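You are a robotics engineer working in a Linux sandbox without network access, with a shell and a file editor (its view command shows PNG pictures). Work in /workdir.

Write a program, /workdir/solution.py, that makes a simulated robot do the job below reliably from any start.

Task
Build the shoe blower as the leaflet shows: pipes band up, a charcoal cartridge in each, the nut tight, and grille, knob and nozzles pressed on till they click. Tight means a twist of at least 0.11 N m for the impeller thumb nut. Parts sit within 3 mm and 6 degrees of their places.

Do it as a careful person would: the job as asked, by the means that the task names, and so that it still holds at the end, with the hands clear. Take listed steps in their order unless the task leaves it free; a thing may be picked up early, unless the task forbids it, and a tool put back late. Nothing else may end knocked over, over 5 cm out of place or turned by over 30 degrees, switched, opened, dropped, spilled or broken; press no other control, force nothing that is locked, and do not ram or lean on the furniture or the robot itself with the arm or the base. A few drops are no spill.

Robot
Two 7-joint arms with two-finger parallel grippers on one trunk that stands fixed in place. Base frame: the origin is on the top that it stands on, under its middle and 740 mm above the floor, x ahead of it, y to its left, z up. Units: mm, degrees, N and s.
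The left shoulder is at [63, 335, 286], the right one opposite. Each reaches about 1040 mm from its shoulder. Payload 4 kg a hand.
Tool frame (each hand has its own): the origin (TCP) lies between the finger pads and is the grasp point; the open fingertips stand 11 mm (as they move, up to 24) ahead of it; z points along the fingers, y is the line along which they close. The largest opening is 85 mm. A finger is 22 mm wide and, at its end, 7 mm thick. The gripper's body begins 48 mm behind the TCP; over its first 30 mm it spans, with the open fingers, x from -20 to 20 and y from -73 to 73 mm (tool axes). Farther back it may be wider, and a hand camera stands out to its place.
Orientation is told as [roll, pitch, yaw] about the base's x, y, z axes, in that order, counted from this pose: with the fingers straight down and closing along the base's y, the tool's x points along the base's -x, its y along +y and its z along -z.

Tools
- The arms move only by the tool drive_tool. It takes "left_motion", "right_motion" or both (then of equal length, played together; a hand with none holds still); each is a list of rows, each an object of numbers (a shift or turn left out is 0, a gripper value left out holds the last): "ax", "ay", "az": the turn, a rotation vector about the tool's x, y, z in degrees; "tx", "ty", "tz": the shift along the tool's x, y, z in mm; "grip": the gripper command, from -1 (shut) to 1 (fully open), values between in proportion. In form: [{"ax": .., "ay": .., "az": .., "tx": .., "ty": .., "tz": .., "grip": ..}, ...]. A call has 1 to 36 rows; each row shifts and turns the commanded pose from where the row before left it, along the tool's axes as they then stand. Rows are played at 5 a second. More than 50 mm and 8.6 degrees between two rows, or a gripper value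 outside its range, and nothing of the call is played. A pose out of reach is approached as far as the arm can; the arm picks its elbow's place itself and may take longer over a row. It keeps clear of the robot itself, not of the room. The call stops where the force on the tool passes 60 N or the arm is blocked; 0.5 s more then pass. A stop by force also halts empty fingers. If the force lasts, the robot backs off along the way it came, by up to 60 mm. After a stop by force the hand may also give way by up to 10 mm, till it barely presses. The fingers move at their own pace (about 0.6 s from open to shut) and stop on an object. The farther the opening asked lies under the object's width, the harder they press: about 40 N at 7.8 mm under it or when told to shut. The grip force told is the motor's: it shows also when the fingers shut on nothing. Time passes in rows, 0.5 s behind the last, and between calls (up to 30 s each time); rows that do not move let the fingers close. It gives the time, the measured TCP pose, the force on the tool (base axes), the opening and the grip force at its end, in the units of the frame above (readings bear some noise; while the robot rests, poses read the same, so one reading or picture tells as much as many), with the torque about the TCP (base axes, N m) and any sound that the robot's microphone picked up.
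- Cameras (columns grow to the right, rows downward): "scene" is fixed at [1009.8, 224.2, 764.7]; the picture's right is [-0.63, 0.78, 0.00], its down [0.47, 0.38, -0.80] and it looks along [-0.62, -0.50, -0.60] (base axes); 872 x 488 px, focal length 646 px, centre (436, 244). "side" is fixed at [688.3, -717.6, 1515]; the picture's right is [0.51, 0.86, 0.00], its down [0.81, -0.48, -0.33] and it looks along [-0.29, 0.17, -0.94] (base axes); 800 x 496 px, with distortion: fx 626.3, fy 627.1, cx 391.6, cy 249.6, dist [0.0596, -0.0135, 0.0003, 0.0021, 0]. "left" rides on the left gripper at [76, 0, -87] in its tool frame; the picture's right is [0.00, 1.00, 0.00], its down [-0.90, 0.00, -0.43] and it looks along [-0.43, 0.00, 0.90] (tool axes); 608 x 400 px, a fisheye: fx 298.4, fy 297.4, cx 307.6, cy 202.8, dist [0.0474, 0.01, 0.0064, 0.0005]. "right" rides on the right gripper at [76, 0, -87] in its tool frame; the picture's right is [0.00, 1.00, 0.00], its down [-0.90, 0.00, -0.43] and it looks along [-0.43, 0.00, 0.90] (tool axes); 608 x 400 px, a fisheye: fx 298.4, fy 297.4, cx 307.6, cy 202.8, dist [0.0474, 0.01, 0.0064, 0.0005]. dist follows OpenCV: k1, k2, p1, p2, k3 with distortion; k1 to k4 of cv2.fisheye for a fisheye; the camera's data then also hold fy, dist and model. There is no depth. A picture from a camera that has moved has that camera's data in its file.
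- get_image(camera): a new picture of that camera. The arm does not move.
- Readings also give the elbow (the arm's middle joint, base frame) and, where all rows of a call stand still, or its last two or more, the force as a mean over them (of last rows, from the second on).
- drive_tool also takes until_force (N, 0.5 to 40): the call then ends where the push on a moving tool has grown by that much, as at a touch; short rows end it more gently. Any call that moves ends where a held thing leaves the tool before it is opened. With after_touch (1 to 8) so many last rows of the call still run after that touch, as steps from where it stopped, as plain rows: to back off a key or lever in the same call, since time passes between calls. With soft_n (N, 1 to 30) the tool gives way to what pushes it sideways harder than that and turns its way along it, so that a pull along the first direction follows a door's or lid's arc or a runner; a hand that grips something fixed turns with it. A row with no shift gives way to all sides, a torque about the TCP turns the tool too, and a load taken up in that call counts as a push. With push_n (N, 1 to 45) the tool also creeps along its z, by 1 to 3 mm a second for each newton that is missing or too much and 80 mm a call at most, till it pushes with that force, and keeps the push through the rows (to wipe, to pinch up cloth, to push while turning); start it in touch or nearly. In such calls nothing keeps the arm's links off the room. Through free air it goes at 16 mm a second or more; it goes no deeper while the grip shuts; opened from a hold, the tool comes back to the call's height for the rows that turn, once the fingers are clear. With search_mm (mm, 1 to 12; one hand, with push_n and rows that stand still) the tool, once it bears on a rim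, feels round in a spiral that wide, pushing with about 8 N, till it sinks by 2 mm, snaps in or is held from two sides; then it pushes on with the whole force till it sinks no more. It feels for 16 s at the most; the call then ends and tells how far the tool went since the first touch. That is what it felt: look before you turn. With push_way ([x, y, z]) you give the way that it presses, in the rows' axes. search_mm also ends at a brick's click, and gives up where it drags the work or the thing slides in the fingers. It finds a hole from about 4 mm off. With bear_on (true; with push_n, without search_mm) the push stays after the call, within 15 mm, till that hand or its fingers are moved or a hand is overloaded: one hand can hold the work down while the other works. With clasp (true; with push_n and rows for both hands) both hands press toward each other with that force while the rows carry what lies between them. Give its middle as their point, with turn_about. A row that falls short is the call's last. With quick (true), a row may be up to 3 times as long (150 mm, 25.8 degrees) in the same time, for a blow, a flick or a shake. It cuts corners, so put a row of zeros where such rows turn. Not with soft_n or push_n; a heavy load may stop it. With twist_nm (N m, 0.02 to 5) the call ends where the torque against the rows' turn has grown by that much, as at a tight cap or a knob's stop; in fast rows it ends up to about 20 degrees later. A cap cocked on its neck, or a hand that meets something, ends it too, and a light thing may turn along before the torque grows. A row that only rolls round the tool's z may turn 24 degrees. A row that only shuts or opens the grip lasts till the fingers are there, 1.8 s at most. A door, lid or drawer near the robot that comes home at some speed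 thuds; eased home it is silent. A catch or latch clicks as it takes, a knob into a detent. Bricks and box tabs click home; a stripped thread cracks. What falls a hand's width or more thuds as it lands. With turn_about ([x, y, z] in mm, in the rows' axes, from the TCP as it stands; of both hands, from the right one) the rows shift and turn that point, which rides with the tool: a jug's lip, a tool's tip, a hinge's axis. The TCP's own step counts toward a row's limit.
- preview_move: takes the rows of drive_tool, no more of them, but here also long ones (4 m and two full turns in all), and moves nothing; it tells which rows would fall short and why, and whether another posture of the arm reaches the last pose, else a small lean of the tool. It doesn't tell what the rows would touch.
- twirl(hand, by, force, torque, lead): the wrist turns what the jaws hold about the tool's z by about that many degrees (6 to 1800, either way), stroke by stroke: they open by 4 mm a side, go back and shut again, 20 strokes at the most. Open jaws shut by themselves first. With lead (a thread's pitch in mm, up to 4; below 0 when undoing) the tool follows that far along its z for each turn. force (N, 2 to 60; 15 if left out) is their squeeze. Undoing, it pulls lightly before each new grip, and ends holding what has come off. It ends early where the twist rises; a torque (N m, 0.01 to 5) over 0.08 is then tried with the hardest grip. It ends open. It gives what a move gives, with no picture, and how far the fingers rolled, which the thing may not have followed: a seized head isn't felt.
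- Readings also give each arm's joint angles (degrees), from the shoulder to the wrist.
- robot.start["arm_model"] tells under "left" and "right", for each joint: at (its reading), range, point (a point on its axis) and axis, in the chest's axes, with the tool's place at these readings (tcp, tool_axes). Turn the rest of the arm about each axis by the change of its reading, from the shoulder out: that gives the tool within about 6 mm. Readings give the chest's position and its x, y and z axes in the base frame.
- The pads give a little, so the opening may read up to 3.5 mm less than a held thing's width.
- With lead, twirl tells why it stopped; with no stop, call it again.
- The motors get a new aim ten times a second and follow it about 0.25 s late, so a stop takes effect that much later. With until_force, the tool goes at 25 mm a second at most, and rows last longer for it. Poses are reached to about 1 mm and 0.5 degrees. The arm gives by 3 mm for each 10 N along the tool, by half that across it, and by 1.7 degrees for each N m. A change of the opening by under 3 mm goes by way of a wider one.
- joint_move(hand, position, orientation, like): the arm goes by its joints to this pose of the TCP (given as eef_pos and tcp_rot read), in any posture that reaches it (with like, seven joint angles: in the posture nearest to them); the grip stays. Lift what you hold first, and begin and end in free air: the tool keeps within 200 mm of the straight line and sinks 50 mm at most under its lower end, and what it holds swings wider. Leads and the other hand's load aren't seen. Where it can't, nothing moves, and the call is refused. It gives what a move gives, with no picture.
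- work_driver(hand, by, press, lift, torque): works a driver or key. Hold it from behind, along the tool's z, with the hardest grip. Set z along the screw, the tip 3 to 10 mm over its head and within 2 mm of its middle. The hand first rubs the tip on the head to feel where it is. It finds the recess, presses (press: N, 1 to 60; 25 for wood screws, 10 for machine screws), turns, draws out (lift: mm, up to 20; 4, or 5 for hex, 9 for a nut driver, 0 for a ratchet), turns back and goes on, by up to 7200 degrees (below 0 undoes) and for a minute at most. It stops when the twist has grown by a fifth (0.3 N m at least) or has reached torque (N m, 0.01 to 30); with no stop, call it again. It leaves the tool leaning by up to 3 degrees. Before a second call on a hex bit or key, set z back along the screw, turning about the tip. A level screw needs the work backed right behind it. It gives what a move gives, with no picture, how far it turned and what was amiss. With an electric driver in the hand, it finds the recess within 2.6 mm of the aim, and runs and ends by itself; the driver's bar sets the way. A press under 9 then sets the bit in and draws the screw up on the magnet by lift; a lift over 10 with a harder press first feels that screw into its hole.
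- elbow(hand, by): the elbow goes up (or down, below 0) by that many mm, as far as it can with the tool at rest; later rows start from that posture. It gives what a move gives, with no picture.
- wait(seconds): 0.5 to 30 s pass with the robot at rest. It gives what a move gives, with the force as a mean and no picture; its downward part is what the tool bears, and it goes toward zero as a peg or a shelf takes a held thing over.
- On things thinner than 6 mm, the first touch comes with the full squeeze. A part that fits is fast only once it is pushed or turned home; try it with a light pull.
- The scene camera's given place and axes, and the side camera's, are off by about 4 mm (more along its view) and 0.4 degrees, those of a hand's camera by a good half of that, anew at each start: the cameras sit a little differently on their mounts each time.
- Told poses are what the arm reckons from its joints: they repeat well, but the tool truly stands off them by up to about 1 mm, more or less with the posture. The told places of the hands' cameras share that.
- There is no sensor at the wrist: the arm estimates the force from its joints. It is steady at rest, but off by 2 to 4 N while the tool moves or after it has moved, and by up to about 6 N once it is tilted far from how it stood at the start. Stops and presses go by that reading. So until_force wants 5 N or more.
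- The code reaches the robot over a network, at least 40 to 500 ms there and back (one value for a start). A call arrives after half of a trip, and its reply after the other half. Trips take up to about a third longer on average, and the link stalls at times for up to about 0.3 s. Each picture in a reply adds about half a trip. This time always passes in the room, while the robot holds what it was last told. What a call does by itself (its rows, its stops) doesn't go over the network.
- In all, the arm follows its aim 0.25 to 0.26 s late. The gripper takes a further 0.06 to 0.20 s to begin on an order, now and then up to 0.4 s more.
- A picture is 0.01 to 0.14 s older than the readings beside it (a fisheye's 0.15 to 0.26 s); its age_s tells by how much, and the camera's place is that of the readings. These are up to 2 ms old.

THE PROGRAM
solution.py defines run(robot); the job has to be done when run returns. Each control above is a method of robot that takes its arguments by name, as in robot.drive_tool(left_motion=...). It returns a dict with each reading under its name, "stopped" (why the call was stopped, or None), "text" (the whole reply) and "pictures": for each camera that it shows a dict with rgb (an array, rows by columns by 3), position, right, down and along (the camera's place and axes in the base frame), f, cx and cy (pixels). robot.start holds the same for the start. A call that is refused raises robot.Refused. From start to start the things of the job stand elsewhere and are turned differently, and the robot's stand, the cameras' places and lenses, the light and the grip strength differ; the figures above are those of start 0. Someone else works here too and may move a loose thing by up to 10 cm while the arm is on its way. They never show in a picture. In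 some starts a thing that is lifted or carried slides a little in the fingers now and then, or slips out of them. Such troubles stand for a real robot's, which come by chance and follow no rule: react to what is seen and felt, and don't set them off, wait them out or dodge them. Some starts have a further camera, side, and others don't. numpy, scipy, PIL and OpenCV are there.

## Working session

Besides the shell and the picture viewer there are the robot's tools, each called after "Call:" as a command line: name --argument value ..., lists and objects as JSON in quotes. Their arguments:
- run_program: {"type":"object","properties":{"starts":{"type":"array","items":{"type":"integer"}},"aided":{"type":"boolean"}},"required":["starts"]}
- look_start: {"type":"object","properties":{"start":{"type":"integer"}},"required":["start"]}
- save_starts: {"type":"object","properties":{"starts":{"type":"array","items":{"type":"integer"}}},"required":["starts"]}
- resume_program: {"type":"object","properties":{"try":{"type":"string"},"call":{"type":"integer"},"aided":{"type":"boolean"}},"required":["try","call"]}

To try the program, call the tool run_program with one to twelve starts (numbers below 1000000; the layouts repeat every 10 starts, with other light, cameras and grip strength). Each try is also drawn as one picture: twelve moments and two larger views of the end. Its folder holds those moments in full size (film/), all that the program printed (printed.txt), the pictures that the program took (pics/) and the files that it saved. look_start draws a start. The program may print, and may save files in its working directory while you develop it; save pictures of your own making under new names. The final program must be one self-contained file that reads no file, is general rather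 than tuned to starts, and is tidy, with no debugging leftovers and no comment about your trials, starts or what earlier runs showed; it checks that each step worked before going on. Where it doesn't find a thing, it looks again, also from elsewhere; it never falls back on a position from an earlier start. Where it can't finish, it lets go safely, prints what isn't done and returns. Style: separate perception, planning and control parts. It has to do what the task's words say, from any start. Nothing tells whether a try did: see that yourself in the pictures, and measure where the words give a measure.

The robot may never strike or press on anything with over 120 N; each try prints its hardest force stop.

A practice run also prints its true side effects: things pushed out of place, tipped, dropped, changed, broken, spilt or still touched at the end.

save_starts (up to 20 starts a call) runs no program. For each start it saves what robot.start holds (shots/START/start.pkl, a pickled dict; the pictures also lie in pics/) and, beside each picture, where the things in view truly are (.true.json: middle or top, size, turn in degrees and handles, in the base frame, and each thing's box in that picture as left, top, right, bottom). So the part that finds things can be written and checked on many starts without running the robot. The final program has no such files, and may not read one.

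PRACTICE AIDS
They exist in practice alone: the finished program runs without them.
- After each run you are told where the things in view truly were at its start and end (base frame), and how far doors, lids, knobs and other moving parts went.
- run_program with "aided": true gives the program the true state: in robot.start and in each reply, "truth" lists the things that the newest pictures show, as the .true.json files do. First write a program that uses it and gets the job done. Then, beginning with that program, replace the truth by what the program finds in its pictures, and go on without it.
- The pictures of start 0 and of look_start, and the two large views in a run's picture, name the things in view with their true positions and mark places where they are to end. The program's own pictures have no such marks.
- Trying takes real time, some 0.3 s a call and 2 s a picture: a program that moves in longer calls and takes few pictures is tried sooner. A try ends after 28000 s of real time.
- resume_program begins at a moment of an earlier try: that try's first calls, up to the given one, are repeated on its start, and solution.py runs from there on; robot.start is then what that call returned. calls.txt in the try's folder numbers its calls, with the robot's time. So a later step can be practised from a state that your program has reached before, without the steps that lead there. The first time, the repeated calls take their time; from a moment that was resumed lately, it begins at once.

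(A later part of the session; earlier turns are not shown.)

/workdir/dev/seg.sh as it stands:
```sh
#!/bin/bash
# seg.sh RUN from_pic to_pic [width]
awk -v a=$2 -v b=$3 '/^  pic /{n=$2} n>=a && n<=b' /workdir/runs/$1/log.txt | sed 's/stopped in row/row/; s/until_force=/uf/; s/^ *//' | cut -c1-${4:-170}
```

Call:
run_program --starts '[17,19,61,5,36,66,47,40,64,43,8,33]' --aided true

```text
start 17: the program ran to its end; ended at 809 s after 472 calls; force stops 0; side effects: none; picture: runs/018_start17/film.png
truly, at the start (base frame, mm): blower base middle [443.0, -175.0, 45.0], turned 132.0 degrees; fan impeller middle [680.0, -240.0, 9.0], turned 120.0 degrees; fan cowl middle [599.0, -315.0, 23.0], turned 126.0 degrees; filter pad middle [523.0, -409.0, 7.0], turned 128.0 degrees; air pipe middle [242.0, -166.0, 75.0], turned 143.0 degrees; charcoal cartridge middle [318.0, -28.0, 20.0], turned 150.0 degrees; air pipe middle [190.0, -127.0, 75.0], turned 143.0 degrees; charcoal cartridge middle [326.0, 49.0, 20.0], turned 110.0 degrees; air pipe middle [139.0, -88.0, 75.0], turned 143.0 degrees; charcoal cartridge middle [276.0, 140.0, 20.0], turned 114.0 degrees; air pipe middle [87.0, -49.0, 75.0], turned 143.0 degrees; charcoal cartridge middle [131.0, 107.0, 20.0], turned 111.0 degrees; impeller thumb nut middle [697.0, -314.0, 6.0], turned 112.0 degrees; intake grille middle [413.0, -368.0, 7.0], turned 119.0 degrees; timer knob middle [447.0, -447.0, 9.0], turned 150.0 degrees; air nozzle middle [249.0, -59.0, 22.0], turned 122.0 degrees
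truly, at the end (base frame, mm): blower base middle [443.0, -175.0, 45.0], turned 132.0 degrees; fan impeller middle [502.0, -182.0, 70.0], turned 129.0 degrees; fan cowl middle [502.0, -181.0, 81.0], turned 177.0 degrees; filter pad middle [502.0, -181.0, 106.0], turned 168.0 degrees; air pipe middle [435.0, -235.0, 123.0], turned 145.0 degrees; charcoal cartridge middle [328.0, -121.0, 182.0], turned 64.0 degrees; air pipe middle [381.0, -177.0, 123.0], turned 91.0 degrees; charcoal cartridge middle [486.0, -293.0, 182.0], turned 61.0 degrees; air pipe middle [486.0, -292.0, 123.0], turned 45.0 degrees; charcoal cartridge middle [382.0, -177.0, 182.0], turned 74.0 degrees; air pipe middle [329.0, -120.0, 123.0], turned 166.0 degrees; charcoal cartridge middle [434.0, -235.0, 182.0], turned 45.0 degrees; impeller thumb nut middle [502.0, -182.0, 85.0], turned 109.0 degrees; intake grille middle [502.0, -181.0, 111.0], turned 124.0 degrees; timer knob middle [414.0, -86.0, 69.0], turned -158.0 degrees; air nozzle middle [329.0, -121.0, 200.0], turned 15.0 degrees

start 19: the program ran to its end; ended at 361 s after 145 calls; force stops 0; side effects: none; picture: runs/018_start19/film.png
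truly, at the start (base frame, mm): blower base middle [279.0, -354.0, 45.0], turned 84.0 degrees; fan impeller middle [465.0, -438.0, 9.0], turned 97.0 degrees; fan cowl middle [342.0, -565.0, 23.0], turned 90.0 degrees; filter pad middle [278.0, -669.0, 7.0], turned 90.0 degrees; air pipe middle [104.0, -197.0, 75.0], turned 83.0 degrees; charcoal cartridge middle [324.0, -118.0, 20.0], turned 116.0 degrees; air pipe middle [112.0, -133.0, 75.0], turned 83.0 degrees; charcoal cartridge middle [441.0, -57.0, 20.0], turned 51.0 degrees; air pipe middle [119.0, -68.0, 75.0], turned 83.0 degrees; charcoal cartridge middle [480.0, 18.0, 20.0], turned 59.0 degrees; air pipe middle [127.0, -4.0, 75.0], turned 83.0 degrees; charcoal cartridge middle [349.0, 23.0, 20.0], turned 100.0 degrees; impeller thumb nut middle [494.0, -606.0, 6.0], turned 94.0 degrees; intake grille middle [252.0, -579.0, 7.0], turned 92.0 degrees; timer knob middle [209.0, -648.0, 9.0], turned 65.0 degrees; air nozzle middle [431.0, -217.0, 22.0], turned 66.0 degrees
truly, at the end (base frame, mm): blower base middle [279.0, -354.0, 45.0], turned 84.0 degrees; fan impeller middle [312.0, -403.0, 70.0], turned 77.0 degrees; fan cowl middle [342.0, -565.0, 23.0], turned 90.0 degrees; filter pad middle [278.0, -669.0, 7.0], turned 90.0 degrees; air pipe middle [104.0, -197.0, 75.0], turned 83.0 degrees; charcoal cartridge middle [324.0, -118.0, 20.0], turned 116.0 degrees; air pipe middle [112.0, -133.0, 75.0], turned 83.0 degrees; charcoal cartridge middle [441.0, -57.0, 20.0], turned 51.0 degrees; air pipe middle [119.0, -68.0, 75.0], turned 83.0 degrees; charcoal cartridge middle [480.0, 18.0, 20.0], turned 59.0 degrees; air pipe middle [127.0, -4.0, 75.0], turned 83.0 degrees; charcoal cartridge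 middle [349.0, 23.0, 20.0], turned 100.0 degrees; impeller thumb nut middle [312.0, -403.0, 85.0], turned 35.0 degrees; intake grille middle [252.0, -579.0, 7.0], turned 92.0 degrees; timer knob middle [209.0, -648.0, 9.0], turned 65.0 degrees; air nozzle middle [431.0, -217.0, 22.0], turned 66.0 degrees
Stopped: row 1 steps farther than a row can; nothing moved. Not done: tighten the nut, fit the cowl, fit the filter pad, fit the grille, fit the knob, fit the pipe, fit the pipe, fit the pipe, fit the pipe, fit the cartridge, fit the cartridge, fit the cartridge, fit the cartridge, fit the nozzle, fit the nozzle, fit the nozzle, fit the nozzle.

start 61: the program ran to its end; ended at 793 s after 493 calls; force stops 0; side effects: none; picture: runs/018_start61/film.png
truly, at the start (base frame, mm): blower base middle [337.0, -346.0, 45.0], turned 72.0 degrees; fan impeller middle [426.0, -564.0, 9.0], turned 75.0 degrees; fan cowl middle [331.0, -578.0, 23.0], turned 78.0 degrees; filter pad middle [455.0, -668.0, 7.0], turned 117.0 degrees; air pipe middle [158.0, -243.0, 75.0], turned 102.0 degrees; charcoal cartridge middle [494.0, -120.0, 20.0], turned 83.0 degrees; air pipe middle [145.0, -179.0, 75.0], turned 102.0 degrees; charcoal cartridge middle [462.0, -64.0, 20.0], turned 56.0 degrees; air pipe middle [131.0, -116.0, 75.0], turned 102.0 degrees; charcoal cartridge middle [415.0, -94.0, 20.0], turned 102.0 degrees; air pipe middle [117.0, -52.0, 75.0], turned 102.0 degrees; charcoal cartridge middle [429.0, 23.0, 20.0], turned 84.0 degrees; impeller thumb nut middle [394.0, -668.0, 6.0], turned 84.0 degrees; intake grille middle [247.0, -565.0, 7.0], turned 90.0 degrees; timer knob middle [181.0, -556.0, 9.0], turned 88.0 degrees; air nozzle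 middle [231.0, -76.0, 22.0], turned 87.0 degrees
truly, at the end (base frame, mm): blower base middle [338.0, -346.0, 45.0], turned 72.0 degrees; fan impeller middle [362.0, -401.0, 70.0], turned 95.0 degrees; fan cowl middle [362.0, -400.0, 81.0], turned 127.0 degrees; filter pad middle [362.0, -400.0, 106.0], turned 142.0 degrees; air pipe middle [328.0, -221.0, 123.0], turned 83.0 degrees; charcoal cartridge middle [258.0, -443.0, 182.0], turned 28.0 degrees; air pipe middle [305.0, -295.0, 123.0], turned 60.0 degrees; charcoal cartridge middle [305.0, -294.0, 182.0], turned 32.0 degrees; air pipe middle [281.0, -369.0, 123.0], turned 51.0 degrees; charcoal cartridge middle [329.0, -221.0, 182.0], turned 90.0 degrees; air pipe middle [258.0, -443.0, 123.0], turned -5.0 degrees; charcoal cartridge middle [282.0, -368.0, 182.0], turned 30.0 degrees; impeller thumb nut middle [361.0, -401.0, 85.0], turned 87.0 degrees; intake grille middle [362.0, -400.0, 111.0], turned 138.0 degrees; timer knob middle [400.0, -277.0, 69.0], turned 158.0 degrees; air nozzle middle [328.0, -221.0, 200.0], turned 64.0 degrees

start 5: the program ran to its end; ended at 816 s after 347 calls; force stops 0; side effects: none; picture: runs/018_start5/film.png
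truly, at the start (base frame, mm): blower base middle [248.0, -334.0, 45.0], turned 101.0 degrees; fan impeller middle [381.0, -558.0, 9.0], turned 56.0 degrees; fan cowl middle [292.0, -552.0, 23.0], turned 80.0 degrees; filter pad middle [414.0, -656.0, 7.0], turned 67.0 degrees; air pipe middle [136.0, -107.0, 75.0], turned 90.0 degrees; charcoal cartridge middle [420.0, -110.0, 20.0], turned 60.0 degrees; air pipe middle [135.0, -42.0, 75.0], turned 90.0 degrees; charcoal cartridge middle [269.0, -8.0, 20.0], turned 95.0 degrees; air pipe middle [135.0, 23.0, 75.0], turned 90.0 degrees; charcoal cartridge middle [371.0, -72.0, 20.0], turned 118.0 degrees; air pipe middle [135.0, 88.0, 75.0], turned 90.0 degrees; charcoal cartridge middle [339.0, 22.0, 20.0], turned 59.0 degrees; impeller thumb nut middle [451.0, -557.0, 6.0], turned 87.0 degrees; intake grille middle [135.0, -576.0, 7.0], turned 90.0 degrees; timer knob middle [107.0, -654.0, 9.0], turned 100.0 degrees; air nozzle middle [400.0, -246.0, 22.0], turned 105.0 degrees
truly, at the end (base frame, mm): blower base middle [248.0, -334.0, 45.0], turned 102.0 degrees; fan impeller middle [295.0, -370.0, 70.0], turned 82.0 degrees; fan cowl middle [295.0, -369.0, 81.0], turned 125.0 degrees; filter pad middle [295.0, -370.0, 106.0], turned 100.0 degrees; air pipe middle [210.0, -382.0, 123.0], turned -14.0 degrees; charcoal cartridge middle [420.0, -110.0, 20.0], turned 60.0 degrees; air pipe middle [193.0, -305.0, 123.0], turned 56.0 degrees; charcoal cartridge middle [269.0, -8.0, 20.0], turned 95.0 degrees; air pipe middle [297.0, -118.0, 16.0], turned 60.0 degrees; charcoal cartridge middle [371.0, -72.0, 20.0], turned 118.0 degrees; air pipe middle [225.0, -457.0, 123.0], turned -24.0 degrees; charcoal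 cartridge middle [339.0, 22.0, 20.0], turned 59.0 degrees; impeller thumb nut middle [295.0, -370.0, 85.0], turned 86.0 degrees; intake grille middle [295.0, -369.0, 111.0], turned 154.0 degrees; timer knob middle [269.0, -243.0, 69.0], turned -39.0 degrees; air nozzle middle [400.0, -246.0, 22.0], turned 105.0 degrees
Stopped: no pipe was found. Not done: fit the pipe, fit the cartridge, fit the cartridge, fit the cartridge, fit the cartridge, fit the nozzle, fit the nozzle, fit the nozzle, fit the nozzle.

start 36: the program ran to its end; ended at 322 s after 123 calls; force stops 0; side effects: none; picture: runs/018_start36/film.png
truly, at the start (base frame, mm): blower base middle [245.0, -337.0, 45.0], turned 91.0 degrees; fan impeller middle [424.0, -560.0, 9.0], turned 96.0 degrees; fan cowl middle [310.0, -572.0, 23.0], turned 99.0 degrees; filter pad middle [308.0, -679.0, 7.0], turned 93.0 degrees; air pipe middle [195.0, -96.0, 75.0], turned 101.0 degrees; charcoal cartridge middle [343.0, -125.0, 20.0], turned 102.0 degrees; air pipe middle [183.0, -32.0, 75.0], turned 101.0 degrees; charcoal cartridge middle [383.0, -30.0, 20.0], turned 89.0 degrees; air pipe middle [171.0, 32.0, 75.0], turned 101.0 degrees; charcoal cartridge middle [439.0, 1.0, 20.0], turned 123.0 degrees; air pipe middle [159.0, 96.0, 75.0], turned 101.0 degrees; charcoal cartridge middle [399.0, 46.0, 20.0], turned 94.0 degrees; impeller thumb nut middle [393.0, -654.0, 6.0], turned 107.0 degrees; intake grille middle [198.0, -541.0, 7.0], turned 91.0 degrees; timer knob middle [222.0, -651.0, 9.0], turned 104.0 degrees; air nozzle middle [397.0, -201.0, 22.0], turned 75.0 degrees
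truly, at the end (base frame, mm): blower base middle [245.0, -337.0, 45.0], turned 91.0 degrees; fan impeller middle [285.0, -381.0, 70.0], turned 116.0 degrees; fan cowl middle [310.0, -572.0, 23.0], turned 99.0 degrees; filter pad middle [308.0, -679.0, 7.0], turned 93.0 degrees; air pipe middle [195.0, -96.0, 75.0], turned 101.0 degrees; charcoal cartridge middle [343.0, -125.0, 20.0], turned 102.0 degrees; air pipe middle [183.0, -32.0, 75.0], turned 101.0 degrees; charcoal cartridge middle [383.0, -30.0, 20.0], turned 89.0 degrees; air pipe middle [171.0, 32.0, 75.0], turned 101.0 degrees; charcoal cartridge middle [439.0, 1.0, 20.0], turned 123.0 degrees; air pipe middle [159.0, 96.0, 75.0], turned 101.0 degrees; charcoal cartridge middle [399.0, 46.0, 20.0], turned 94.0 degrees; impeller thumb nut middle [285.0, -381.0, 85.0], turned 120.0 degrees; intake grille middle [198.0, -541.0, 7.0], turned 91.0 degrees; timer knob middle [222.0, -651.0, 9.0], turned 104.0 degrees; air nozzle middle [397.0, -201.0, 22.0], turned 75.0 degrees
Stopped: row 1 steps farther than a row can; nothing moved. Not done: tighten the nut, fit the cowl, fit the filter pad, fit the grille, fit the knob, fit the pipe, fit the pipe, fit the pipe, fit the pipe, fit the cartridge, fit the cartridge, fit the cartridge, fit the cartridge, fit the nozzle, fit the nozzle, fit the nozzle, fit the nozzle.

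start 66: the program ran to its end; ended at 976 s after 473 calls; force stops 0; side effects: none; picture: runs/018_start66/film.png
truly, at the start (base frame, mm): blower base middle [245.0, -336.0, 45.0], turned 91.0 degrees; fan impeller middle [424.0, -560.0, 9.0], turned 96.0 degrees; fan cowl middle [310.0, -572.0, 23.0], turned 99.0 degrees; filter pad middle [308.0, -678.0, 7.0], turned 93.0 degrees; air pipe middle [195.0, -96.0, 75.0], turned 101.0 degrees; charcoal cartridge middle [344.0, -125.0, 20.0], turned 102.0 degrees; air pipe middle [183.0, -32.0, 75.0], turned 101.0 degrees; charcoal cartridge middle [383.0, -30.0, 20.0], turned 89.0 degrees; air pipe middle [171.0, 32.0, 75.0], turned 101.0 degrees; charcoal cartridge middle [439.0, 1.0, 20.0], turned 123.0 degrees; air pipe middle [159.0, 96.0, 75.0], turned 101.0 degrees; charcoal cartridge middle [399.0, 46.0, 20.0], turned 94.0 degrees; impeller thumb nut middle [394.0, -654.0, 6.0], turned 107.0 degrees; intake grille middle [199.0, -541.0, 7.0], turned 91.0 degrees; timer knob middle [222.0, -651.0, 9.0], turned 104.0 degrees; air nozzle middle [397.0, -201.0, 22.0], turned 75.0 degrees
truly, at the end (base frame, mm): blower base middle [246.0, -336.0, 45.0], turned 91.0 degrees; fan impeller middle [286.0, -381.0, 70.0], turned 116.0 degrees; fan cowl middle [286.0, -380.0, 81.0], turned 130.0 degrees; filter pad middle [285.0, -381.0, 106.0], turned 139.0 degrees; air pipe middle [196.0, -220.0, 123.0], turned 80.0 degrees; charcoal cartridge middle [200.0, -376.0, 182.0], turned 48.0 degrees; air pipe middle [198.0, -298.0, 123.0], turned 66.0 degrees; charcoal cartridge middle [196.0, -220.0, 182.0], turned 85.0 degrees; air pipe middle [201.0, -454.0, 123.0], turned -18.0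 degrees; charcoal cartridge middle [198.0, -298.0, 182.0], turned 94.0 degrees; air pipe middle [200.0, -376.0, 123.0], turned -25.0 degrees; charcoal cartridge middle [201.0, -454.0, 182.0], turned 4.0 degrees; impeller thumb nut middle [285.0, -380.0, 85.0], turned 118.0 degrees; intake grille middle [286.0, -380.0, 111.0], turned 154.0 degrees; timer knob middle [283.0, -251.0, 69.0], turned -173.0 degrees; air nozzle middle [201.0, -454.0, 200.0], turned 8.0 degrees

start 47: the program ran to its end; ended at 952 s after 503 calls; force stops 0; side effects: none; picture: runs/018_start47/film.png
truly, at the start (base frame, mm): blower base middle [443.0, -175.0, 45.0], turned 132.0 degrees; fan impeller middle [680.0, -240.0, 9.0], turned 120.0 degrees; fan cowl middle [599.0, -315.0, 23.0], turned 126.0 degrees; filter pad middle [523.0, -409.0, 7.0], turned 128.0 degrees; air pipe middle [242.0, -166.0, 75.0], turned 143.0 degrees; charcoal cartridge middle [318.0, -28.0, 20.0], turned 150.0 degrees; air pipe middle [190.0, -127.0, 75.0], turned 143.0 degrees; charcoal cartridge middle [326.0, 49.0, 20.0], turned 110.0 degrees; air pipe middle [139.0, -88.0, 75.0], turned 143.0 degrees; charcoal cartridge middle [276.0, 140.0, 20.0], turned 114.0 degrees; air pipe middle [87.0, -49.0, 75.0], turned 143.0 degrees; charcoal cartridge middle [131.0, 107.0, 20.0], turned 111.0 degrees; impeller thumb nut middle [697.0, -314.0, 6.0], turned 112.0 degrees; intake grille middle [413.0, -368.0, 7.0], turned 119.0 degrees; timer knob middle [447.0, -447.0, 9.0], turned 150.0 degrees; air nozzle middle [249.0, -59.0, 22.0], turned 122.0 degrees
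truly, at the end (base frame, mm): blower base middle [443.0, -175.0, 45.0], turned 132.0 degrees; fan impeller middle [501.0, -181.0, 70.0], turned 129.0 degrees; fan cowl middle [502.0, -181.0, 81.0], turned 174.0 degrees; filter pad middle [502.0, -181.0, 106.0], turned 172.0 degrees; air pipe middle [435.0, -235.0, 123.0], turned 145.0 degrees; charcoal cartridge middle [330.0, -120.0, 182.0], turned 58.0 degrees; air pipe middle [382.0, -178.0, 123.0], turned 92.0 degrees; charcoal cartridge middle [488.0, -292.0, 182.0], turned 61.0 degrees; air pipe middle [488.0, -292.0, 123.0], turned 46.0 degrees; charcoal cartridge middle [382.0, -177.0, 182.0], turned 74.0 degrees; air pipe middle [330.0, -120.0, 123.0], turned 166.0 degrees; charcoal cartridge middle [435.0, -235.0, 182.0], turned 44.0 degrees; impeller thumb nut middle [502.0, -181.0, 85.0], turned 110.0 degrees; intake grille middle [502.0, -181.0, 111.0], turned 124.0 degrees; timer knob middle [414.0, -86.0, 69.0], turned -158.0 degrees; air nozzle middle [330.0, -120.0, 200.0], turned 15.0 degrees

start 40: the program ran to its end; ended at 1084 s after 529 calls; force stops 0; side effects: none; picture: runs/018_start40/film.png
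truly, at the start (base frame, mm): blower base middle [235.0, -328.0, 45.0], turned 81.0 degrees; fan impeller middle [375.0, -553.0, 9.0], turned 103.0 degrees; fan cowl middle [293.0, -548.0, 23.0], turned 105.0 degrees; filter pad middle [233.0, -662.0, 7.0], turned 87.0 degrees; air pipe middle [194.0, -91.0, 75.0], turned 118.0 degrees; charcoal cartridge middle [379.0, -132.0, 20.0], turned 97.0 degrees; air pipe middle [164.0, -34.0, 75.0], turned 118.0 degrees; charcoal cartridge middle [379.0, -36.0, 20.0], turned 117.0 degrees; air pipe middle [133.0, 23.0, 75.0], turned 118.0 degrees; charcoal cartridge middle [394.0, 40.0, 20.0], turned 100.0 degrees; air pipe middle [102.0, 80.0, 75.0], turned 118.0 degrees; charcoal cartridge middle [437.0, 47.0, 20.0], turned 83.0 degrees; impeller thumb nut middle [442.0, -547.0, 6.0], turned 109.0 degrees; intake grille middle [183.0, -566.0, 7.0], turned 89.0 degrees; timer knob middle [141.0, -649.0, 9.0], turned 97.0 degrees; air nozzle middle [272.0, -119.0, 22.0], turned 77.0 degrees
truly, at the end (base frame, mm): blower base middle [235.0, -328.0, 45.0], turned 81.0 degrees; fan impeller middle [267.0, -378.0, 70.0], turned 124.0 degrees; fan cowl middle [266.0, -379.0, 81.0], turned 135.0 degrees; filter pad middle [266.0, -379.0, 106.0], turned 138.0 degrees; air pipe middle [195.0, -282.0, 123.0], turned 68.0 degrees; charcoal cartridge middle [183.0, -359.0, 182.0], turned 52.0 degrees; air pipe middle [207.0, -205.0, 123.0], turned 88.0 degrees; charcoal cartridge middle [170.0, -436.0, 182.0], turned 34.0 degrees; air pipe middle [170.0, -435.0, 123.0], turned -3.0 degrees; charcoal cartridge middle [207.0, -204.0, 182.0], turned 91.0 degrees; air pipe middle [182.0, -359.0, 123.0], turned -19.0 degrees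; charcoal cartridge middle [196.0, -282.0, 182.0], turned 68.0 degrees; impeller thumb nut middle [266.0, -379.0, 85.0], turned 107.0 degrees; intake grille middle [266.0, -379.0, 111.0], turned 138.0 degrees; timer knob middle [287.0, -250.0, 69.0], turned -174.0 degrees; air nozzle middle [207.0, -205.0, 200.0], turned 13.0 degrees

start 64: the program ran to its end; ended at 789 s after 472 calls; force stops 0; side effects: none; picture: runs/018_start64/film.png
truly, at the start (base frame, mm): blower base middle [241.0, -339.0, 45.0], turned 81.0 degrees; fan impeller middle [400.0, -567.0, 9.0], turned 97.0 degrees; fan cowl middle [301.0, -564.0, 23.0], turned 64.0 degrees; filter pad middle [290.0, -678.0, 7.0], turned 94.0 degrees; air pipe middle [119.0, -79.0, 75.0], turned 80.0 degrees; charcoal cartridge middle [450.0, -199.0, 20.0], turned 85.0 degrees; air pipe middle [130.0, -15.0, 75.0], turned 80.0 degrees; charcoal cartridge middle [396.0, -60.0, 20.0], turned 87.0 degrees; air pipe middle [141.0, 49.0, 75.0], turned 80.0 degrees; charcoal cartridge middle [442.0, -29.0, 20.0], turned 109.0 degrees; air pipe middle [153.0, 113.0, 75.0], turned 80.0 degrees; charcoal cartridge middle [354.0, 49.0, 20.0], turned 91.0 degrees; impeller thumb nut middle [382.0, -627.0, 6.0], turned 73.0 degrees; intake grille middle [186.0, -569.0, 7.0], turned 102.0 degrees; timer knob middle [110.0, -561.0, 9.0], turned 83.0 degrees; air nozzle middle [305.0, -129.0, 22.0], turned 76.0 degrees
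truly, at the end (base frame, mm): blower base middle [241.0, -339.0, 45.0], turned 81.0 degrees; fan impeller middle [272.0, -389.0, 70.0], turned 125.0 degrees; fan cowl middle [273.0, -390.0, 81.0], turned 92.0 degrees; filter pad middle [272.0, -391.0, 106.0], turned 135.0 degrees; air pipe middle [214.0, -216.0, 123.0], turned 46.0 degrees; charcoal cartridge middle [176.0, -447.0, 182.0], turned 21.0 degrees; air pipe middle [201.0, -293.0, 123.0], turned 26.0 degrees; charcoal cartridge middle [201.0, -292.0, 182.0], turned 62.0 degrees; air pipe middle [176.0, -447.0, 123.0], turned -42.0 degrees; charcoal cartridge middle [189.0, -370.0, 182.0], turned 53.0 degrees; air pipe middle [188.0, -370.0, 123.0], turned -55.0 degrees; charcoal cartridge middle [214.0, -216.0, 182.0], turned 83.0 degrees; impeller thumb nut middle [272.0, -390.0, 85.0], turned 79.0 degrees; intake grille middle [273.0, -390.0, 111.0], turned 148.0 degrees; timer knob middle [293.0, -262.0, 69.0], turned 177.0 degrees; air nozzle middle [201.0, -293.0, 200.0], turned 50.0 degrees

start 43: the program ran to its end; ended at 922 s after 493 calls; force stops 0; side effects: none; picture: runs/018_start43/film.png
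truly, at the start (base frame, mm): blower base middle [295.0, -327.0, 45.0], turned 92.0 degrees; fan impeller middle [467.0, -505.0, 9.0], turned 107.0 degrees; fan cowl middle [356.0, -564.0, 23.0], turned 105.0 degrees; filter pad middle [369.0, -686.0, 7.0], turned 68.0 degrees; air pipe middle [176.0, -114.0, 75.0], turned 112.0 degrees; charcoal cartridge middle [357.0, -59.0, 20.0], turned 87.0 degrees; air pipe middle [151.0, -54.0, 75.0], turned 112.0 degrees; charcoal cartridge middle [497.0, -95.0, 20.0], turned 87.0 degrees; air pipe middle [126.0, 6.0, 75.0], turned 112.0 degrees; charcoal cartridge middle [350.0, -111.0, 20.0], turned 66.0 degrees; air pipe middle [102.0, 66.0, 75.0], turned 112.0 degrees; charcoal cartridge middle [400.0, 91.0, 20.0], turned 118.0 degrees; impeller thumb nut middle [450.0, -593.0, 6.0], turned 80.0 degrees; intake grille middle [238.0, -597.0, 7.0], turned 87.0 degrees; timer knob middle [174.0, -619.0, 9.0], turned 86.0 degrees; air nozzle middle [444.0, -190.0, 22.0], turned 57.0 degrees
truly, at the end (base frame, mm): blower base middle [295.0, -327.0, 45.0], turned 92.0 degrees; fan impeller middle [336.0, -371.0, 70.0], turned 122.0 degrees; fan cowl middle [336.0, -371.0, 81.0], turned 135.0 degrees; filter pad middle [337.0, -371.0, 106.0], turned 109.0 degrees; air pipe middle [247.0, -289.0, 123.0], turned 93.0 degrees; charcoal cartridge middle [248.0, -288.0, 182.0], turned 57.0 degrees; air pipe middle [252.0, -445.0, 123.0], turned 10.0 degrees; charcoal cartridge middle [253.0, -445.0, 182.0], turned 29.0 degrees; air pipe middle [250.0, -367.0, 123.0], turned -7.0 degrees; charcoal cartridge middle [246.0, -211.0, 182.0], turned -8.0 degrees; air pipe middle [245.0, -212.0, 123.0], turned 81.0 degrees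; charcoal cartridge middle [250.0, -367.0, 182.0], turned 56.0 degrees; impeller thumb nut middle [336.0, -371.0, 85.0], turned 83.0 degrees; intake grille middle [336.0, -371.0, 111.0], turned 115.0 degrees; timer knob middle [332.0, -241.0, 69.0], turned 172.0 degrees; air nozzle middle [250.0, -367.0, 200.0], turned -4.0 degrees

start 8: the program ran to its end; ended at 883 s after 475 calls; force stops 0; side effects: none; picture: runs/018_start8/film.png
truly, at the start (base frame, mm): blower base middle [258.0, -358.0, 45.0], turned 87.0 degrees; fan impeller middle [439.0, -501.0, 9.0], turned 97.0 degrees; fan cowl middle [297.0, -573.0, 23.0], turned 89.0 degrees; filter pad middle [403.0, -603.0, 7.0], turned 95.0 degrees; air pipe middle [167.0, -142.0, 75.0], turned 93.0 degrees; charcoal cartridge middle [417.0, -125.0, 20.0], turned 82.0 degrees; air pipe middle [164.0, -77.0, 75.0], turned 93.0 degrees; charcoal cartridge middle [366.0, -42.0, 20.0], turned 123.0 degrees; air pipe middle [161.0, -12.0, 75.0], turned 93.0 degrees; charcoal cartridge middle [442.0, 20.0, 20.0], turned 84.0 degrees; air pipe middle [158.0, 53.0, 75.0], turned 93.0 degrees; charcoal cartridge middle [421.0, 106.0, 20.0], turned 112.0 degrees; impeller thumb nut middle [355.0, -671.0, 6.0], turned 67.0 degrees; intake grille middle [213.0, -569.0, 7.0], turned 88.0 degrees; timer knob middle [188.0, -683.0, 9.0], turned 78.0 degrees; air nozzle middle [301.0, -120.0, 22.0], turned 59.0 degrees
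truly, at the end (base frame, mm): blower base middle [259.0, -358.0, 45.0], turned 87.0 degrees; fan impeller middle [296.0, -404.0, 70.0], turned 104.0 degrees; fan cowl middle [296.0, -405.0, 81.0], turned 137.0 degrees; filter pad middle [296.0, -405.0, 106.0], turned 117.0 degrees; air pipe middle [210.0, -394.0, 123.0], turned -10.0 degrees; charcoal cartridge middle [214.0, -316.0, 182.0], turned 57.0 degrees; air pipe middle [214.0, -316.0, 123.0], turned 59.0 degrees; charcoal cartridge middle [211.0, -395.0, 182.0], turned 58.0 degrees; air pipe middle [216.0, -239.0, 123.0], turned 60.0 degrees; charcoal cartridge middle [216.0, -239.0, 182.0], turned 72.0 degrees; air pipe middle [207.0, -472.0, 123.0], turned -27.0 degrees; charcoal cartridge middle [207.0, -472.0, 182.0], turned 17.0 degrees; impeller thumb nut middle [296.0, -404.0, 85.0], turned 78.0 degrees; intake grille middle [296.0, -405.0, 111.0], turned 148.0 degrees; timer knob middle [301.0, -275.0, 69.0], turned 161.0 degrees; air nozzle middle [210.0, -394.0, 200.0], turned -44.0 degrees

start 33: the program ran to its end; ended at 845 s after 524 calls; force stops 0; side effects: none; picture: runs/018_start33/film.png
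truly, at the start (base frame, mm): blower base middle [296.0, -327.0, 45.0], turned 92.0 degrees; fan impeller middle [467.0, -505.0, 9.0], turned 107.0 degrees; fan cowl middle [356.0, -563.0, 23.0], turned 105.0 degrees; filter pad middle [369.0, -685.0, 7.0], turned 68.0 degrees; air pipe middle [176.0, -114.0, 75.0], turned 112.0 degrees; charcoal cartridge middle [357.0, -58.0, 20.0], turned 87.0 degrees; air pipe middle [151.0, -54.0, 75.0], turned 112.0 degrees; charcoal cartridge middle [498.0, -95.0, 20.0], turned 87.0 degrees; air pipe middle [126.0, 6.0, 75.0], turned 112.0 degrees; charcoal cartridge middle [350.0, -111.0, 20.0], turned 66.0 degrees; air pipe middle [102.0, 66.0, 75.0], turned 112.0 degrees; charcoal cartridge middle [400.0, 91.0, 20.0], turned 118.0 degrees; impeller thumb nut middle [450.0, -592.0, 6.0], turned 80.0 degrees; intake grille middle [238.0, -597.0, 7.0], turned 87.0 degrees; timer knob middle [174.0, -619.0, 9.0], turned 86.0 degrees; air nozzle middle [444.0, -190.0, 22.0], turned 57.0 degrees
truly, at the end (base frame, mm): blower base middle [295.0, -327.0, 45.0], turned 92.0 degrees; fan impeller middle [336.0, -371.0, 70.0], turned 122.0 degrees; fan cowl middle [335.0, -371.0, 81.0], turned 134.0 degrees; filter pad middle [336.0, -371.0, 106.0], turned 109.0 degrees; air pipe middle [250.0, -367.0, 123.0], turned 0.0 degrees; charcoal cartridge middle [249.0, -367.0, 182.0], turned 34.0 degrees; air pipe middle [248.0, -289.0, 123.0], turned 83.0 degrees; charcoal cartridge middle [251.0, -445.0, 182.0], turned 27.0 degrees; air pipe middle [245.0, -211.0, 123.0], turned 77.0 degrees; charcoal cartridge middle [245.0, -211.0, 182.0], turned -8.0 degrees; air pipe middle [251.0, -445.0, 123.0], turned 7.0 degrees;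 charcoal cartridge middle [248.0, -288.0, 182.0], turned 80.0 degrees; impeller thumb nut middle [336.0, -371.0, 85.0], turned 84.0 degrees; intake grille middle [335.0, -371.0, 111.0], turned 116.0 degrees; timer knob middle [332.0, -241.0, 69.0], turned 173.0 degrees; air nozzle middle [250.0, -367.0, 200.0], turned -4.0 degrees
```

```bash
cd /workdir
python3 dev/sum.py '018_*' | cut -c1-260; grep -h -A3 "TWIST.*False" runs/018_start19/log.txt | cut -c1-200 | head
```

```text
== 018_start17 ['END real 1303 cpu 42 pics 178'] [ 441.91 -174.32   -0.09] s0.94 v0.89 [ 1.61  0.75 -1.13 -0.3   0.04  0.03]
knob@56: L0/r0 SLID@61 13>59.79* chk s0.87 d1.0
== 018_start19 ['END real 467 cpu 12 pics 40'] [ 279.16 -353.8     0.06] s0.96 v0.90 [ 0.22  0.7   2.87 -0.13  0.    0.  ]
nut@17: L0/r0 !![21 Dropped it slipped out of the fingers]
nut@22: L0/r0 9>78.65 !![30 BaseMoved the nut met nothing]
nut@31: L0/r0 9>88.23 9>79.23 SLID@37 chk s0.71 d3.6 twF/24.0
== 018_start33 ['END real 1449 cpu 41 pics 196'] [ 294.97 -326.25   -0.12] s0.95 v0.92 [ 2.73  0.21 -4.52 -0.02  0.18  0.04]
knob@51: L0/r0 13>70.85 13>60.02* chk s0.99 d1.0
nozz@134: L0/r0 9>187.4 9>187.3 9>187.4 9>181.7 15>177.8* chk s0.77 d0.3
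nozz@170: L0/r0 9>187.9 9>187.9 9>187.9 9>187.8 9>187.8 9>187.9 9>187.8 9>187.6 9>182.8 15>178.5* chk s0.62 d0.2
== 018_start36 ['END real 445 cpu 7 pics 28'] [ 246.54 -336.69   -0.08] s0.95 v0.91 [-1.75  0.76 -3.57 -0.28  0.04  0.05]
== 018_start40 ['END real 1648 cpu 40 pics 188'] [ 236.03 -327.39   -0.07] s0.93 v0.91 [ 0.26  0.49 -2.49 -0.33  0.01 -0.01]
knob@53: L0/r0 SLID@58 13>60.14* chk s0.97 d0.4
nozz@156: L0/r0 9>188.2 9>188.3 9>188.3 9>188.3 9>182.5 15>178.3* chk s0.68 d0.3
== 018_start43 ['END real 1490 cpu 39 pics 187'] [ 296.71 -327.71    0.1 ] s0.94 v0.91 [ 1.14 -1.38  1.66 -0.03 -0.33 -0.15]
nut@17: L0/r0 9>89.56 9>89.03 9>85.18 chk s0.63 d0.2 twT/2.0 twT/1.0
nozz@159: L0/r20 9>187.7 9>187.4 9>182.1 15>177.6* chk s0.68 d0.5
nozz@173: L0/r0 9>188.1 9>187.6 9>182.5 15>178.0* chk s0.72 d0.1
== 018_start47 ['END real 1506 cpu 43 pics 189'] [ 442.38 -173.63   -0.01] s0.92 v0.90 [ 0.22 -0.44 -0.56  0.04 -0.1  -0.08]
impe@9: L0/r0 9>76.23 9>60.91 chk s0.77 d0.3
filt@39: !![42 Dropped it slipped out of the fingers]
filt@43: !![45 Dropped it slipped out of the fingers] L0/r-10 9>99.34 chk s0.89 d0.8
== 018_start5 ['END real 1084 cpu 47 pics 128'] [ 249.44 -332.53   -0.05] s0.94 v0.90 [-1.48  1.99 -1.91 -0.11  0.07  0.09]
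nut@17: L0/r0 9>89.23 9>84.74 chk s0.51 d0.2 twT/1.0 twT/1.0
knob@57: L0/r0 !![61 Dropped it slipped out of the fingers]
pipe@70: L0/r0 SLID@75 9>57.6 chk s0.80 d0.4
pipe@79: SLID@83 L0/r0 SLID@84 9>57.2 chk s0.80 d1.2
pipe@88: L8/r0 !![92 Dropped it slipped out of the fingers]
pipe@115: !![128 Missing no pipe was found]
== 018_start61 ['END real 1344 cpu 40 pics 188'] [ 338.85 -346.61    0.04] s0.92 v0.89 [-0.87  1.17  2.29  0.01 -0.    0.01]
nozz@134: L0/r0 9>187.6 9>187.8 9>182.1 15>178.1* chk s0.81 d0.4
nozz@149: L0/r0 9>187.9 9>187.8 9>181.6 15>177.8* chk s0.78 d0.4
nozz@172: L0/r0 9>187.7 9>188.0 9>182.3 15>177.9* chk s0.81 d0.9
== 018_start64 ['END real 1290 cpu 42 pics 177'] [ 241.22 -339.64   -0.1 ] s0.94 v0.91 [ 1.36  0.62 -4.53 -0.2  -0.08 -0.07]
pipe@92: L0/r0 SLID@97 SLID@99 9>58.25 chk s0.82 d1.3
== 018_start66 ['END real 1517 cpu 41 pics 177'] [ 245.99 -336.03   -0.11] s0.96 v0.92 [ 0.68  0.04 -2.26 -0.02 -0.12 -0.08]
nut@17: L0/r0 9>89.24 9>85.03 chk s0.75 d0.3 twT/9.0 twT/2.0
pipe@63: L0/r0 SLID@68 9>58.91 chk s0.79 d0.1
nozz@161: L0/r0 9>187.8 9>187.6 9>187.9 9>182.0 15>178.2* chk s0.79 d0.1
== 018_start8 ['END real 1413 cpu 40 pics 178'] [ 259.82 -357.31   -0.05] s0.94 v0.92 [-1.43 -1.56 -2.08  0.19 -0.11 -0.02]
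nozz@130: L0/r0 9>187.7 9>187.7 9>181.6 15>177.8* chk s0.66 d0.1
    TWIST 0.15 -> False rolled 24.0 strokes 1 None [ 312.1 -402.8  105.5] h-130 op32.7 
    t354 26rows -> [ 312.1 -402.8  105.5] h-130 l-0.3 F[-0.5, -0.4, -0.9] Tz0.32 op32.7/0.1  
LEFT_UNDONE
LEAVE
```

```bash
cd /workdir; F='s/stopped in row/row/; s/  */ /g; s/ F\[[^]]*\]//; s/ Tz[-0-9.]*//'; dev/seg.sh 018_start19 20 38 | grep -v '^pic\|^FETCH\|^APPROACH\|^INSERT\|^plan\|base \[' | sed "$F" | cut -c1-150 | head -62; echo; dev/seg.sh 018_start5 60 63 | sed "$F" | grep -v '^pic\|^FETCH\|^APPROACH\|^INSERT\|^plan'| cut -c1-150 | head -16; echo;  dev/seg.sh 018_start5 91 94 | sed "$F" | cut -c1-200 | head -14; echo; dev/seg.sh 018_start47 41 46 | sed "$F" | grep  'clasp\|TROUB\|^t\|held' | cut -c1-150 | head -24
```

```text
grip [ 492.73 -606.22 0.03] off [-0.42 -0.44 0.03] 36
t109 7rows -> [ 493.5 -605.5 82.5] h-33 l-0.0 op21.4/20.9 
held [ 492.9 -605.94 55.54] tilt 0.0 <nut [494.0, -606.0] z56.0 t0>
HOVER (-45.0, -38.0)
!! TROUBLE Dropped it slipped out of the fingers
t113 15rows -> [ 301. -399.5 188. ] h-16 l-0.5 op0.0/17.2 row 15 : the held thing left the tool thud
FIND_AGAIN
SURVEY [nut] [ 301. -399.5 188. ]
t115 6rows -> [ 301.1 -399.8 270.8] h-16 l-0.1 op84.8/0.2 
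note fil(277,-668)2.0 gri(252,-578)2.0 noz(431,-216)2.0 noz(326,-34)2.0 noz(239,-63)2.0 cow(341,-564)2.0 kno(209,-647)1.6 car(442,-57)2.0 car(325,-117
MOUNT_PART nut (-45.0, -38.0)
t120 10rows -> [ 426.6 -475.2 91.1] h-21 l0.4 op84.8/0.0 
note nut(427,-476)1.5 | lacks []
t123 5rows -> [ 426.7 -476.2 48. ] h-22 l-0.1 op36.3/0.1 
part nut [ 426.88 -476.27 0.03] s0.66 v1.00 off [-0.09 -0.37 0.03] <nut [427.0, -477.0] z0.0 t180>
t125 6rows uf9.0 -> [ 427.3 -476.3 27.3] h-22 l-0.1 op36.0/0.0 
t127 1rows -> [ 427.4 -476.2 27.5] h-22 l-0.1 op21.4/20.5 
clasped op21.4/20.7
grip [ 426.69 -476.28 0.01] off [-0.17 -0.08 0.01] 38
t132 7rows -> [ 427. -476.1 82.6] h-22 l-0.1 op21.4/21.0 
held [ 426.26 -476.38 54.83] tilt 0.0 <nut [427.0, -476.0] z55.0 t180>
HOVER (-45.0, -38.0)
t135 11rows -> [ 298.3 -398.7 172.9] h-16 l-0.0 op21.4/20.4 
held [ 297.57 -398.05 145.15] tilt 0.1 <nut [299.0, -398.0] z145.0 t180>
LINE_UP (-45.0, -38.0) [ 311.97 -402.89 90. ]
t138 5rows -> [ 313.1 -403.4 124.3] h-16 l0.0 op21.4/21.2 
held [ 312.06 -403.29 96.87] tilt 0.1 <impeller [313.0, -403.0] z61.0 t0> <nut [313.0, -403.0] z97.0 t180>
t140 2rows -> [ 313.6 -402.3 124.2] h-16 l0.0 op21.4/20.9 
held [ 312.5 -402.3 96.64] tilt 0.1 <impeller [313.0, -403.0] z61.0 t0> <nut [314.0, -403.0] z97.0 t180>
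LOWER 9.0
t144 12rows uf9.0 -> [ 313.1 -402.9 106.1] h-16 l0.0 op21.4/20.6 row 12 : FORCE 
held [ 312.09 -402.79 78.65] tilt 0.1 <impeller [313.0, -403.0] z61.0 t0> <nut [313.0, -403.0] z79.0 t180>
!! TROUBLE BaseMoved the nut met nothing
LOOK_FOR_BASE
FIND_BASE
t146 8rows -> [ 279.3 -354.2 270.8] h-6 l0.2 op21.4/20.6 
held [ 278.54 -354.39 243.24] tilt 0.3 <nut [280.0, -354.0] z244.0 t180>
MOUNT_PART nut (-45.0, -38.0)
HOVER (-45.0, -38.0)
t150 6rows -> [ 299.3 -397.9 172.2] h-16 l-0.1 op21.4/20.6 
held [ 298.34 -398.04 144.8 ] tilt -0.0 <nut [300.0, -398.0] z145.0 t180>
LINE_UP (-45.0, -38.0) [ 311.96 -402.79 90. ]
t153 5rows -> [ 312.4 -402.9 124. ] h-16 l-0.1 op21.4/20.9 
held [ 311.64 -402.8 96.8 ] tilt -0.0 <impeller [313.0, -403.0] z61.0 t0> <nut [312.0, -403.0] z97.0 t180>
t154 2rows -> [ 313.7 -402.2 124.2] h-16 l-0.1 op21.4/21.0 
held [ 312.85 -402.16 96.91] tilt -0.0 <impeller [313.0, -403.0] z61.0 t0> <nut [314.0, -403.0] z97.0 t180>
LOWER 9.0
t158 12rows uf9.0 -> [ 314.5 -402.6 115.5] h-16 l-0.1 op21.1/21.3 row 7 : FORCE 
held [ 313.61 -402.56 88.23] tilt 0.0 <impeller [313.0, -403.0] z61.0 t0> <nut [314.0, -403.0] z88.0 t171>
t159 2rows -> [ 313.5 -403. 120.9] h-16 l-0.1 op21.1/20.6 
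held [ 312.54 -403.01 93.3 ] tilt -0.0 <impeller [313.0, -403.0] z61.0 t0> <nut [313.0, -403.0] z93.0 t171>
t161 2rows -> [ 313.9 -402.1 120.7] h-16 l-0.1 op21.1/20.8 
LOWER 9.0
t164 11rows uf9.0 -> [ 313.1 -402.4 104.9] h-16 l-0.1 op21.1/20.8 
held [ 312.24 -402.24 79.23] tilt -0.0 SLID [-0. 0.17 2.08] <impeller [313.0, -403.0] z60.0 t1> <nut [313.0, -403.0] z79.0 t178>
RELEASE
t167 1rows -> [ 313.3 -402.5 104.8] h-16 l-0.1 op35.6/0.1 
t168 3rows -> [ 312.7 -402.1 136.3] h-16 l-0.1 op35.6/0.0 
part nut [ 315.67 -403.34 84.98] s0.71 v1.00 off [ 3.47 -0.92 -0.02] <impeller [313.0, -403.0] z61.0 t0> <nut [313.0, -403.0] z79.0 t180>
IN_PLACE nut (-45.0, -38.0)
t171 5rows -> [ 312. -402.3 190.5] h-16 l-0.4 op85.1/0.0 

grip [ 106.58 -654.76 0.05] off [ 0. -0.36 0.05] 40
t465 7rows -> [ 107.1 -654.9 81.3] h-82 l0.1 op30.0/31.9 
held [ 107.11 -654.8 55.42] tilt -0.0 <knob [107.0, -654.0] z55.0 t0>
HOVER (85.0, -38.0)
!! TROUBLE Dropped it slipped out of the fingers
t469 25rows -> [ 301.9 -427. 191.8] h-21 l-0.4 op0.0/26.2 row 16 : the held thing left the tool thud
FIND_AGAIN
SURVEY [knob] [ 301.9 -427. 191.8]
t472 6rows -> [ 302.2 -427.9 270.2] h-22 l0.2 op85.1/0.1 
note noz(312,-87)2.0 noz(402,-246)2.0 car(422,-110)2.0 car(374,-71)2.0 kno(350,-499)0.6 car(353,-497)-0.6 | lacks []
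MOUNT_PART knob (85.0, -38.0)
t476 13rows -> [ 351.1 -501.5 98. ] h-80 l8.0 op85.1/0.1 
note kno(349,-499)1.4 | lacks []
t480 5rows -> [ 349.4 -501.9 54.1] h-80 l8.0 op43.6/0.1 

pic 91 call 266
grip [134.91 24.69 10.01] off [-0.21 0.56 0.01] 141
t609 7rows -> [135.9 25.8 185.1] h78 l8.1 op31.4/31.7 
pic 92 call 268
held [135.7 24.65 64.73] tilt 0.0 <pipe [136.0, 23.0] z65.0 t0>
INSERT (39.0, 47.8)
HOVER (39.0, 47.8)
!! TROUBLE Dropped it slipped out of the fingers
t613 24rows -> [ 238.4 -183.9 334.4] h58 l7.8 op0.0/24.3 row 15 : the held thing left the tool thud
FIND_AGAIN
SURVEY [pipe] [ 238.4 -183.9 334.4]
t616 6rows -> [ 237.9 -183.1 270.4] h39 l0.2 op85.1/0.1 
pic 93 call 271
note pip(136,-40)2.0 noz(313,-83)2.0 noz(401,-245)2.0 noz(210,50)2.0 car(270,-6)2.0 | lacks ['nut-1', 'pip1']

t376 6rows uf9.0 -> [ 522.3 -407.8 28.8] h-20 l-0.0 op63.2/0.0 
t379 1rows -> [ 522.5 -408. 28.1] h-20 l-0.1 op37.5/0.0 
clasped op34.8/6.9
!! TROUBLE Dropped it slipped out of the fingers
t384 7rows -> [ 522.8 -408.2 55.4] h-20 l-0.1 op34.3/0.2 row 5 : the held thing left the tool 
t386 9rows -> [ 522.4 -408. 269.9] h-10 l-0.1 op85.3/0.0 
t390 8rows -> [ 522.3 -408.5 93.6] h-20 l0.1 op85.3/0.0 
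t393 5rows -> [ 522.5 -408.1 50.2] h-20 l-0.2 op63.2/0.0 
t396 6rows uf9.0 -> [ 522.9 -408.2 28.8] h-20 l-0.2 op63.2/0.1 
!! TROUBLE Dropped it slipped out of the fingers
t398 1rows -> [ 522.9 -407.7 28.1] h-20 l-0.0 op37.3/11.0 row 1 : the held thing left the tool 
clasped op35.1/5.7
t404 7rows -> [ 522.6 -407.7 83.3] h-20 l-0.0 op35.1/5.9 
```

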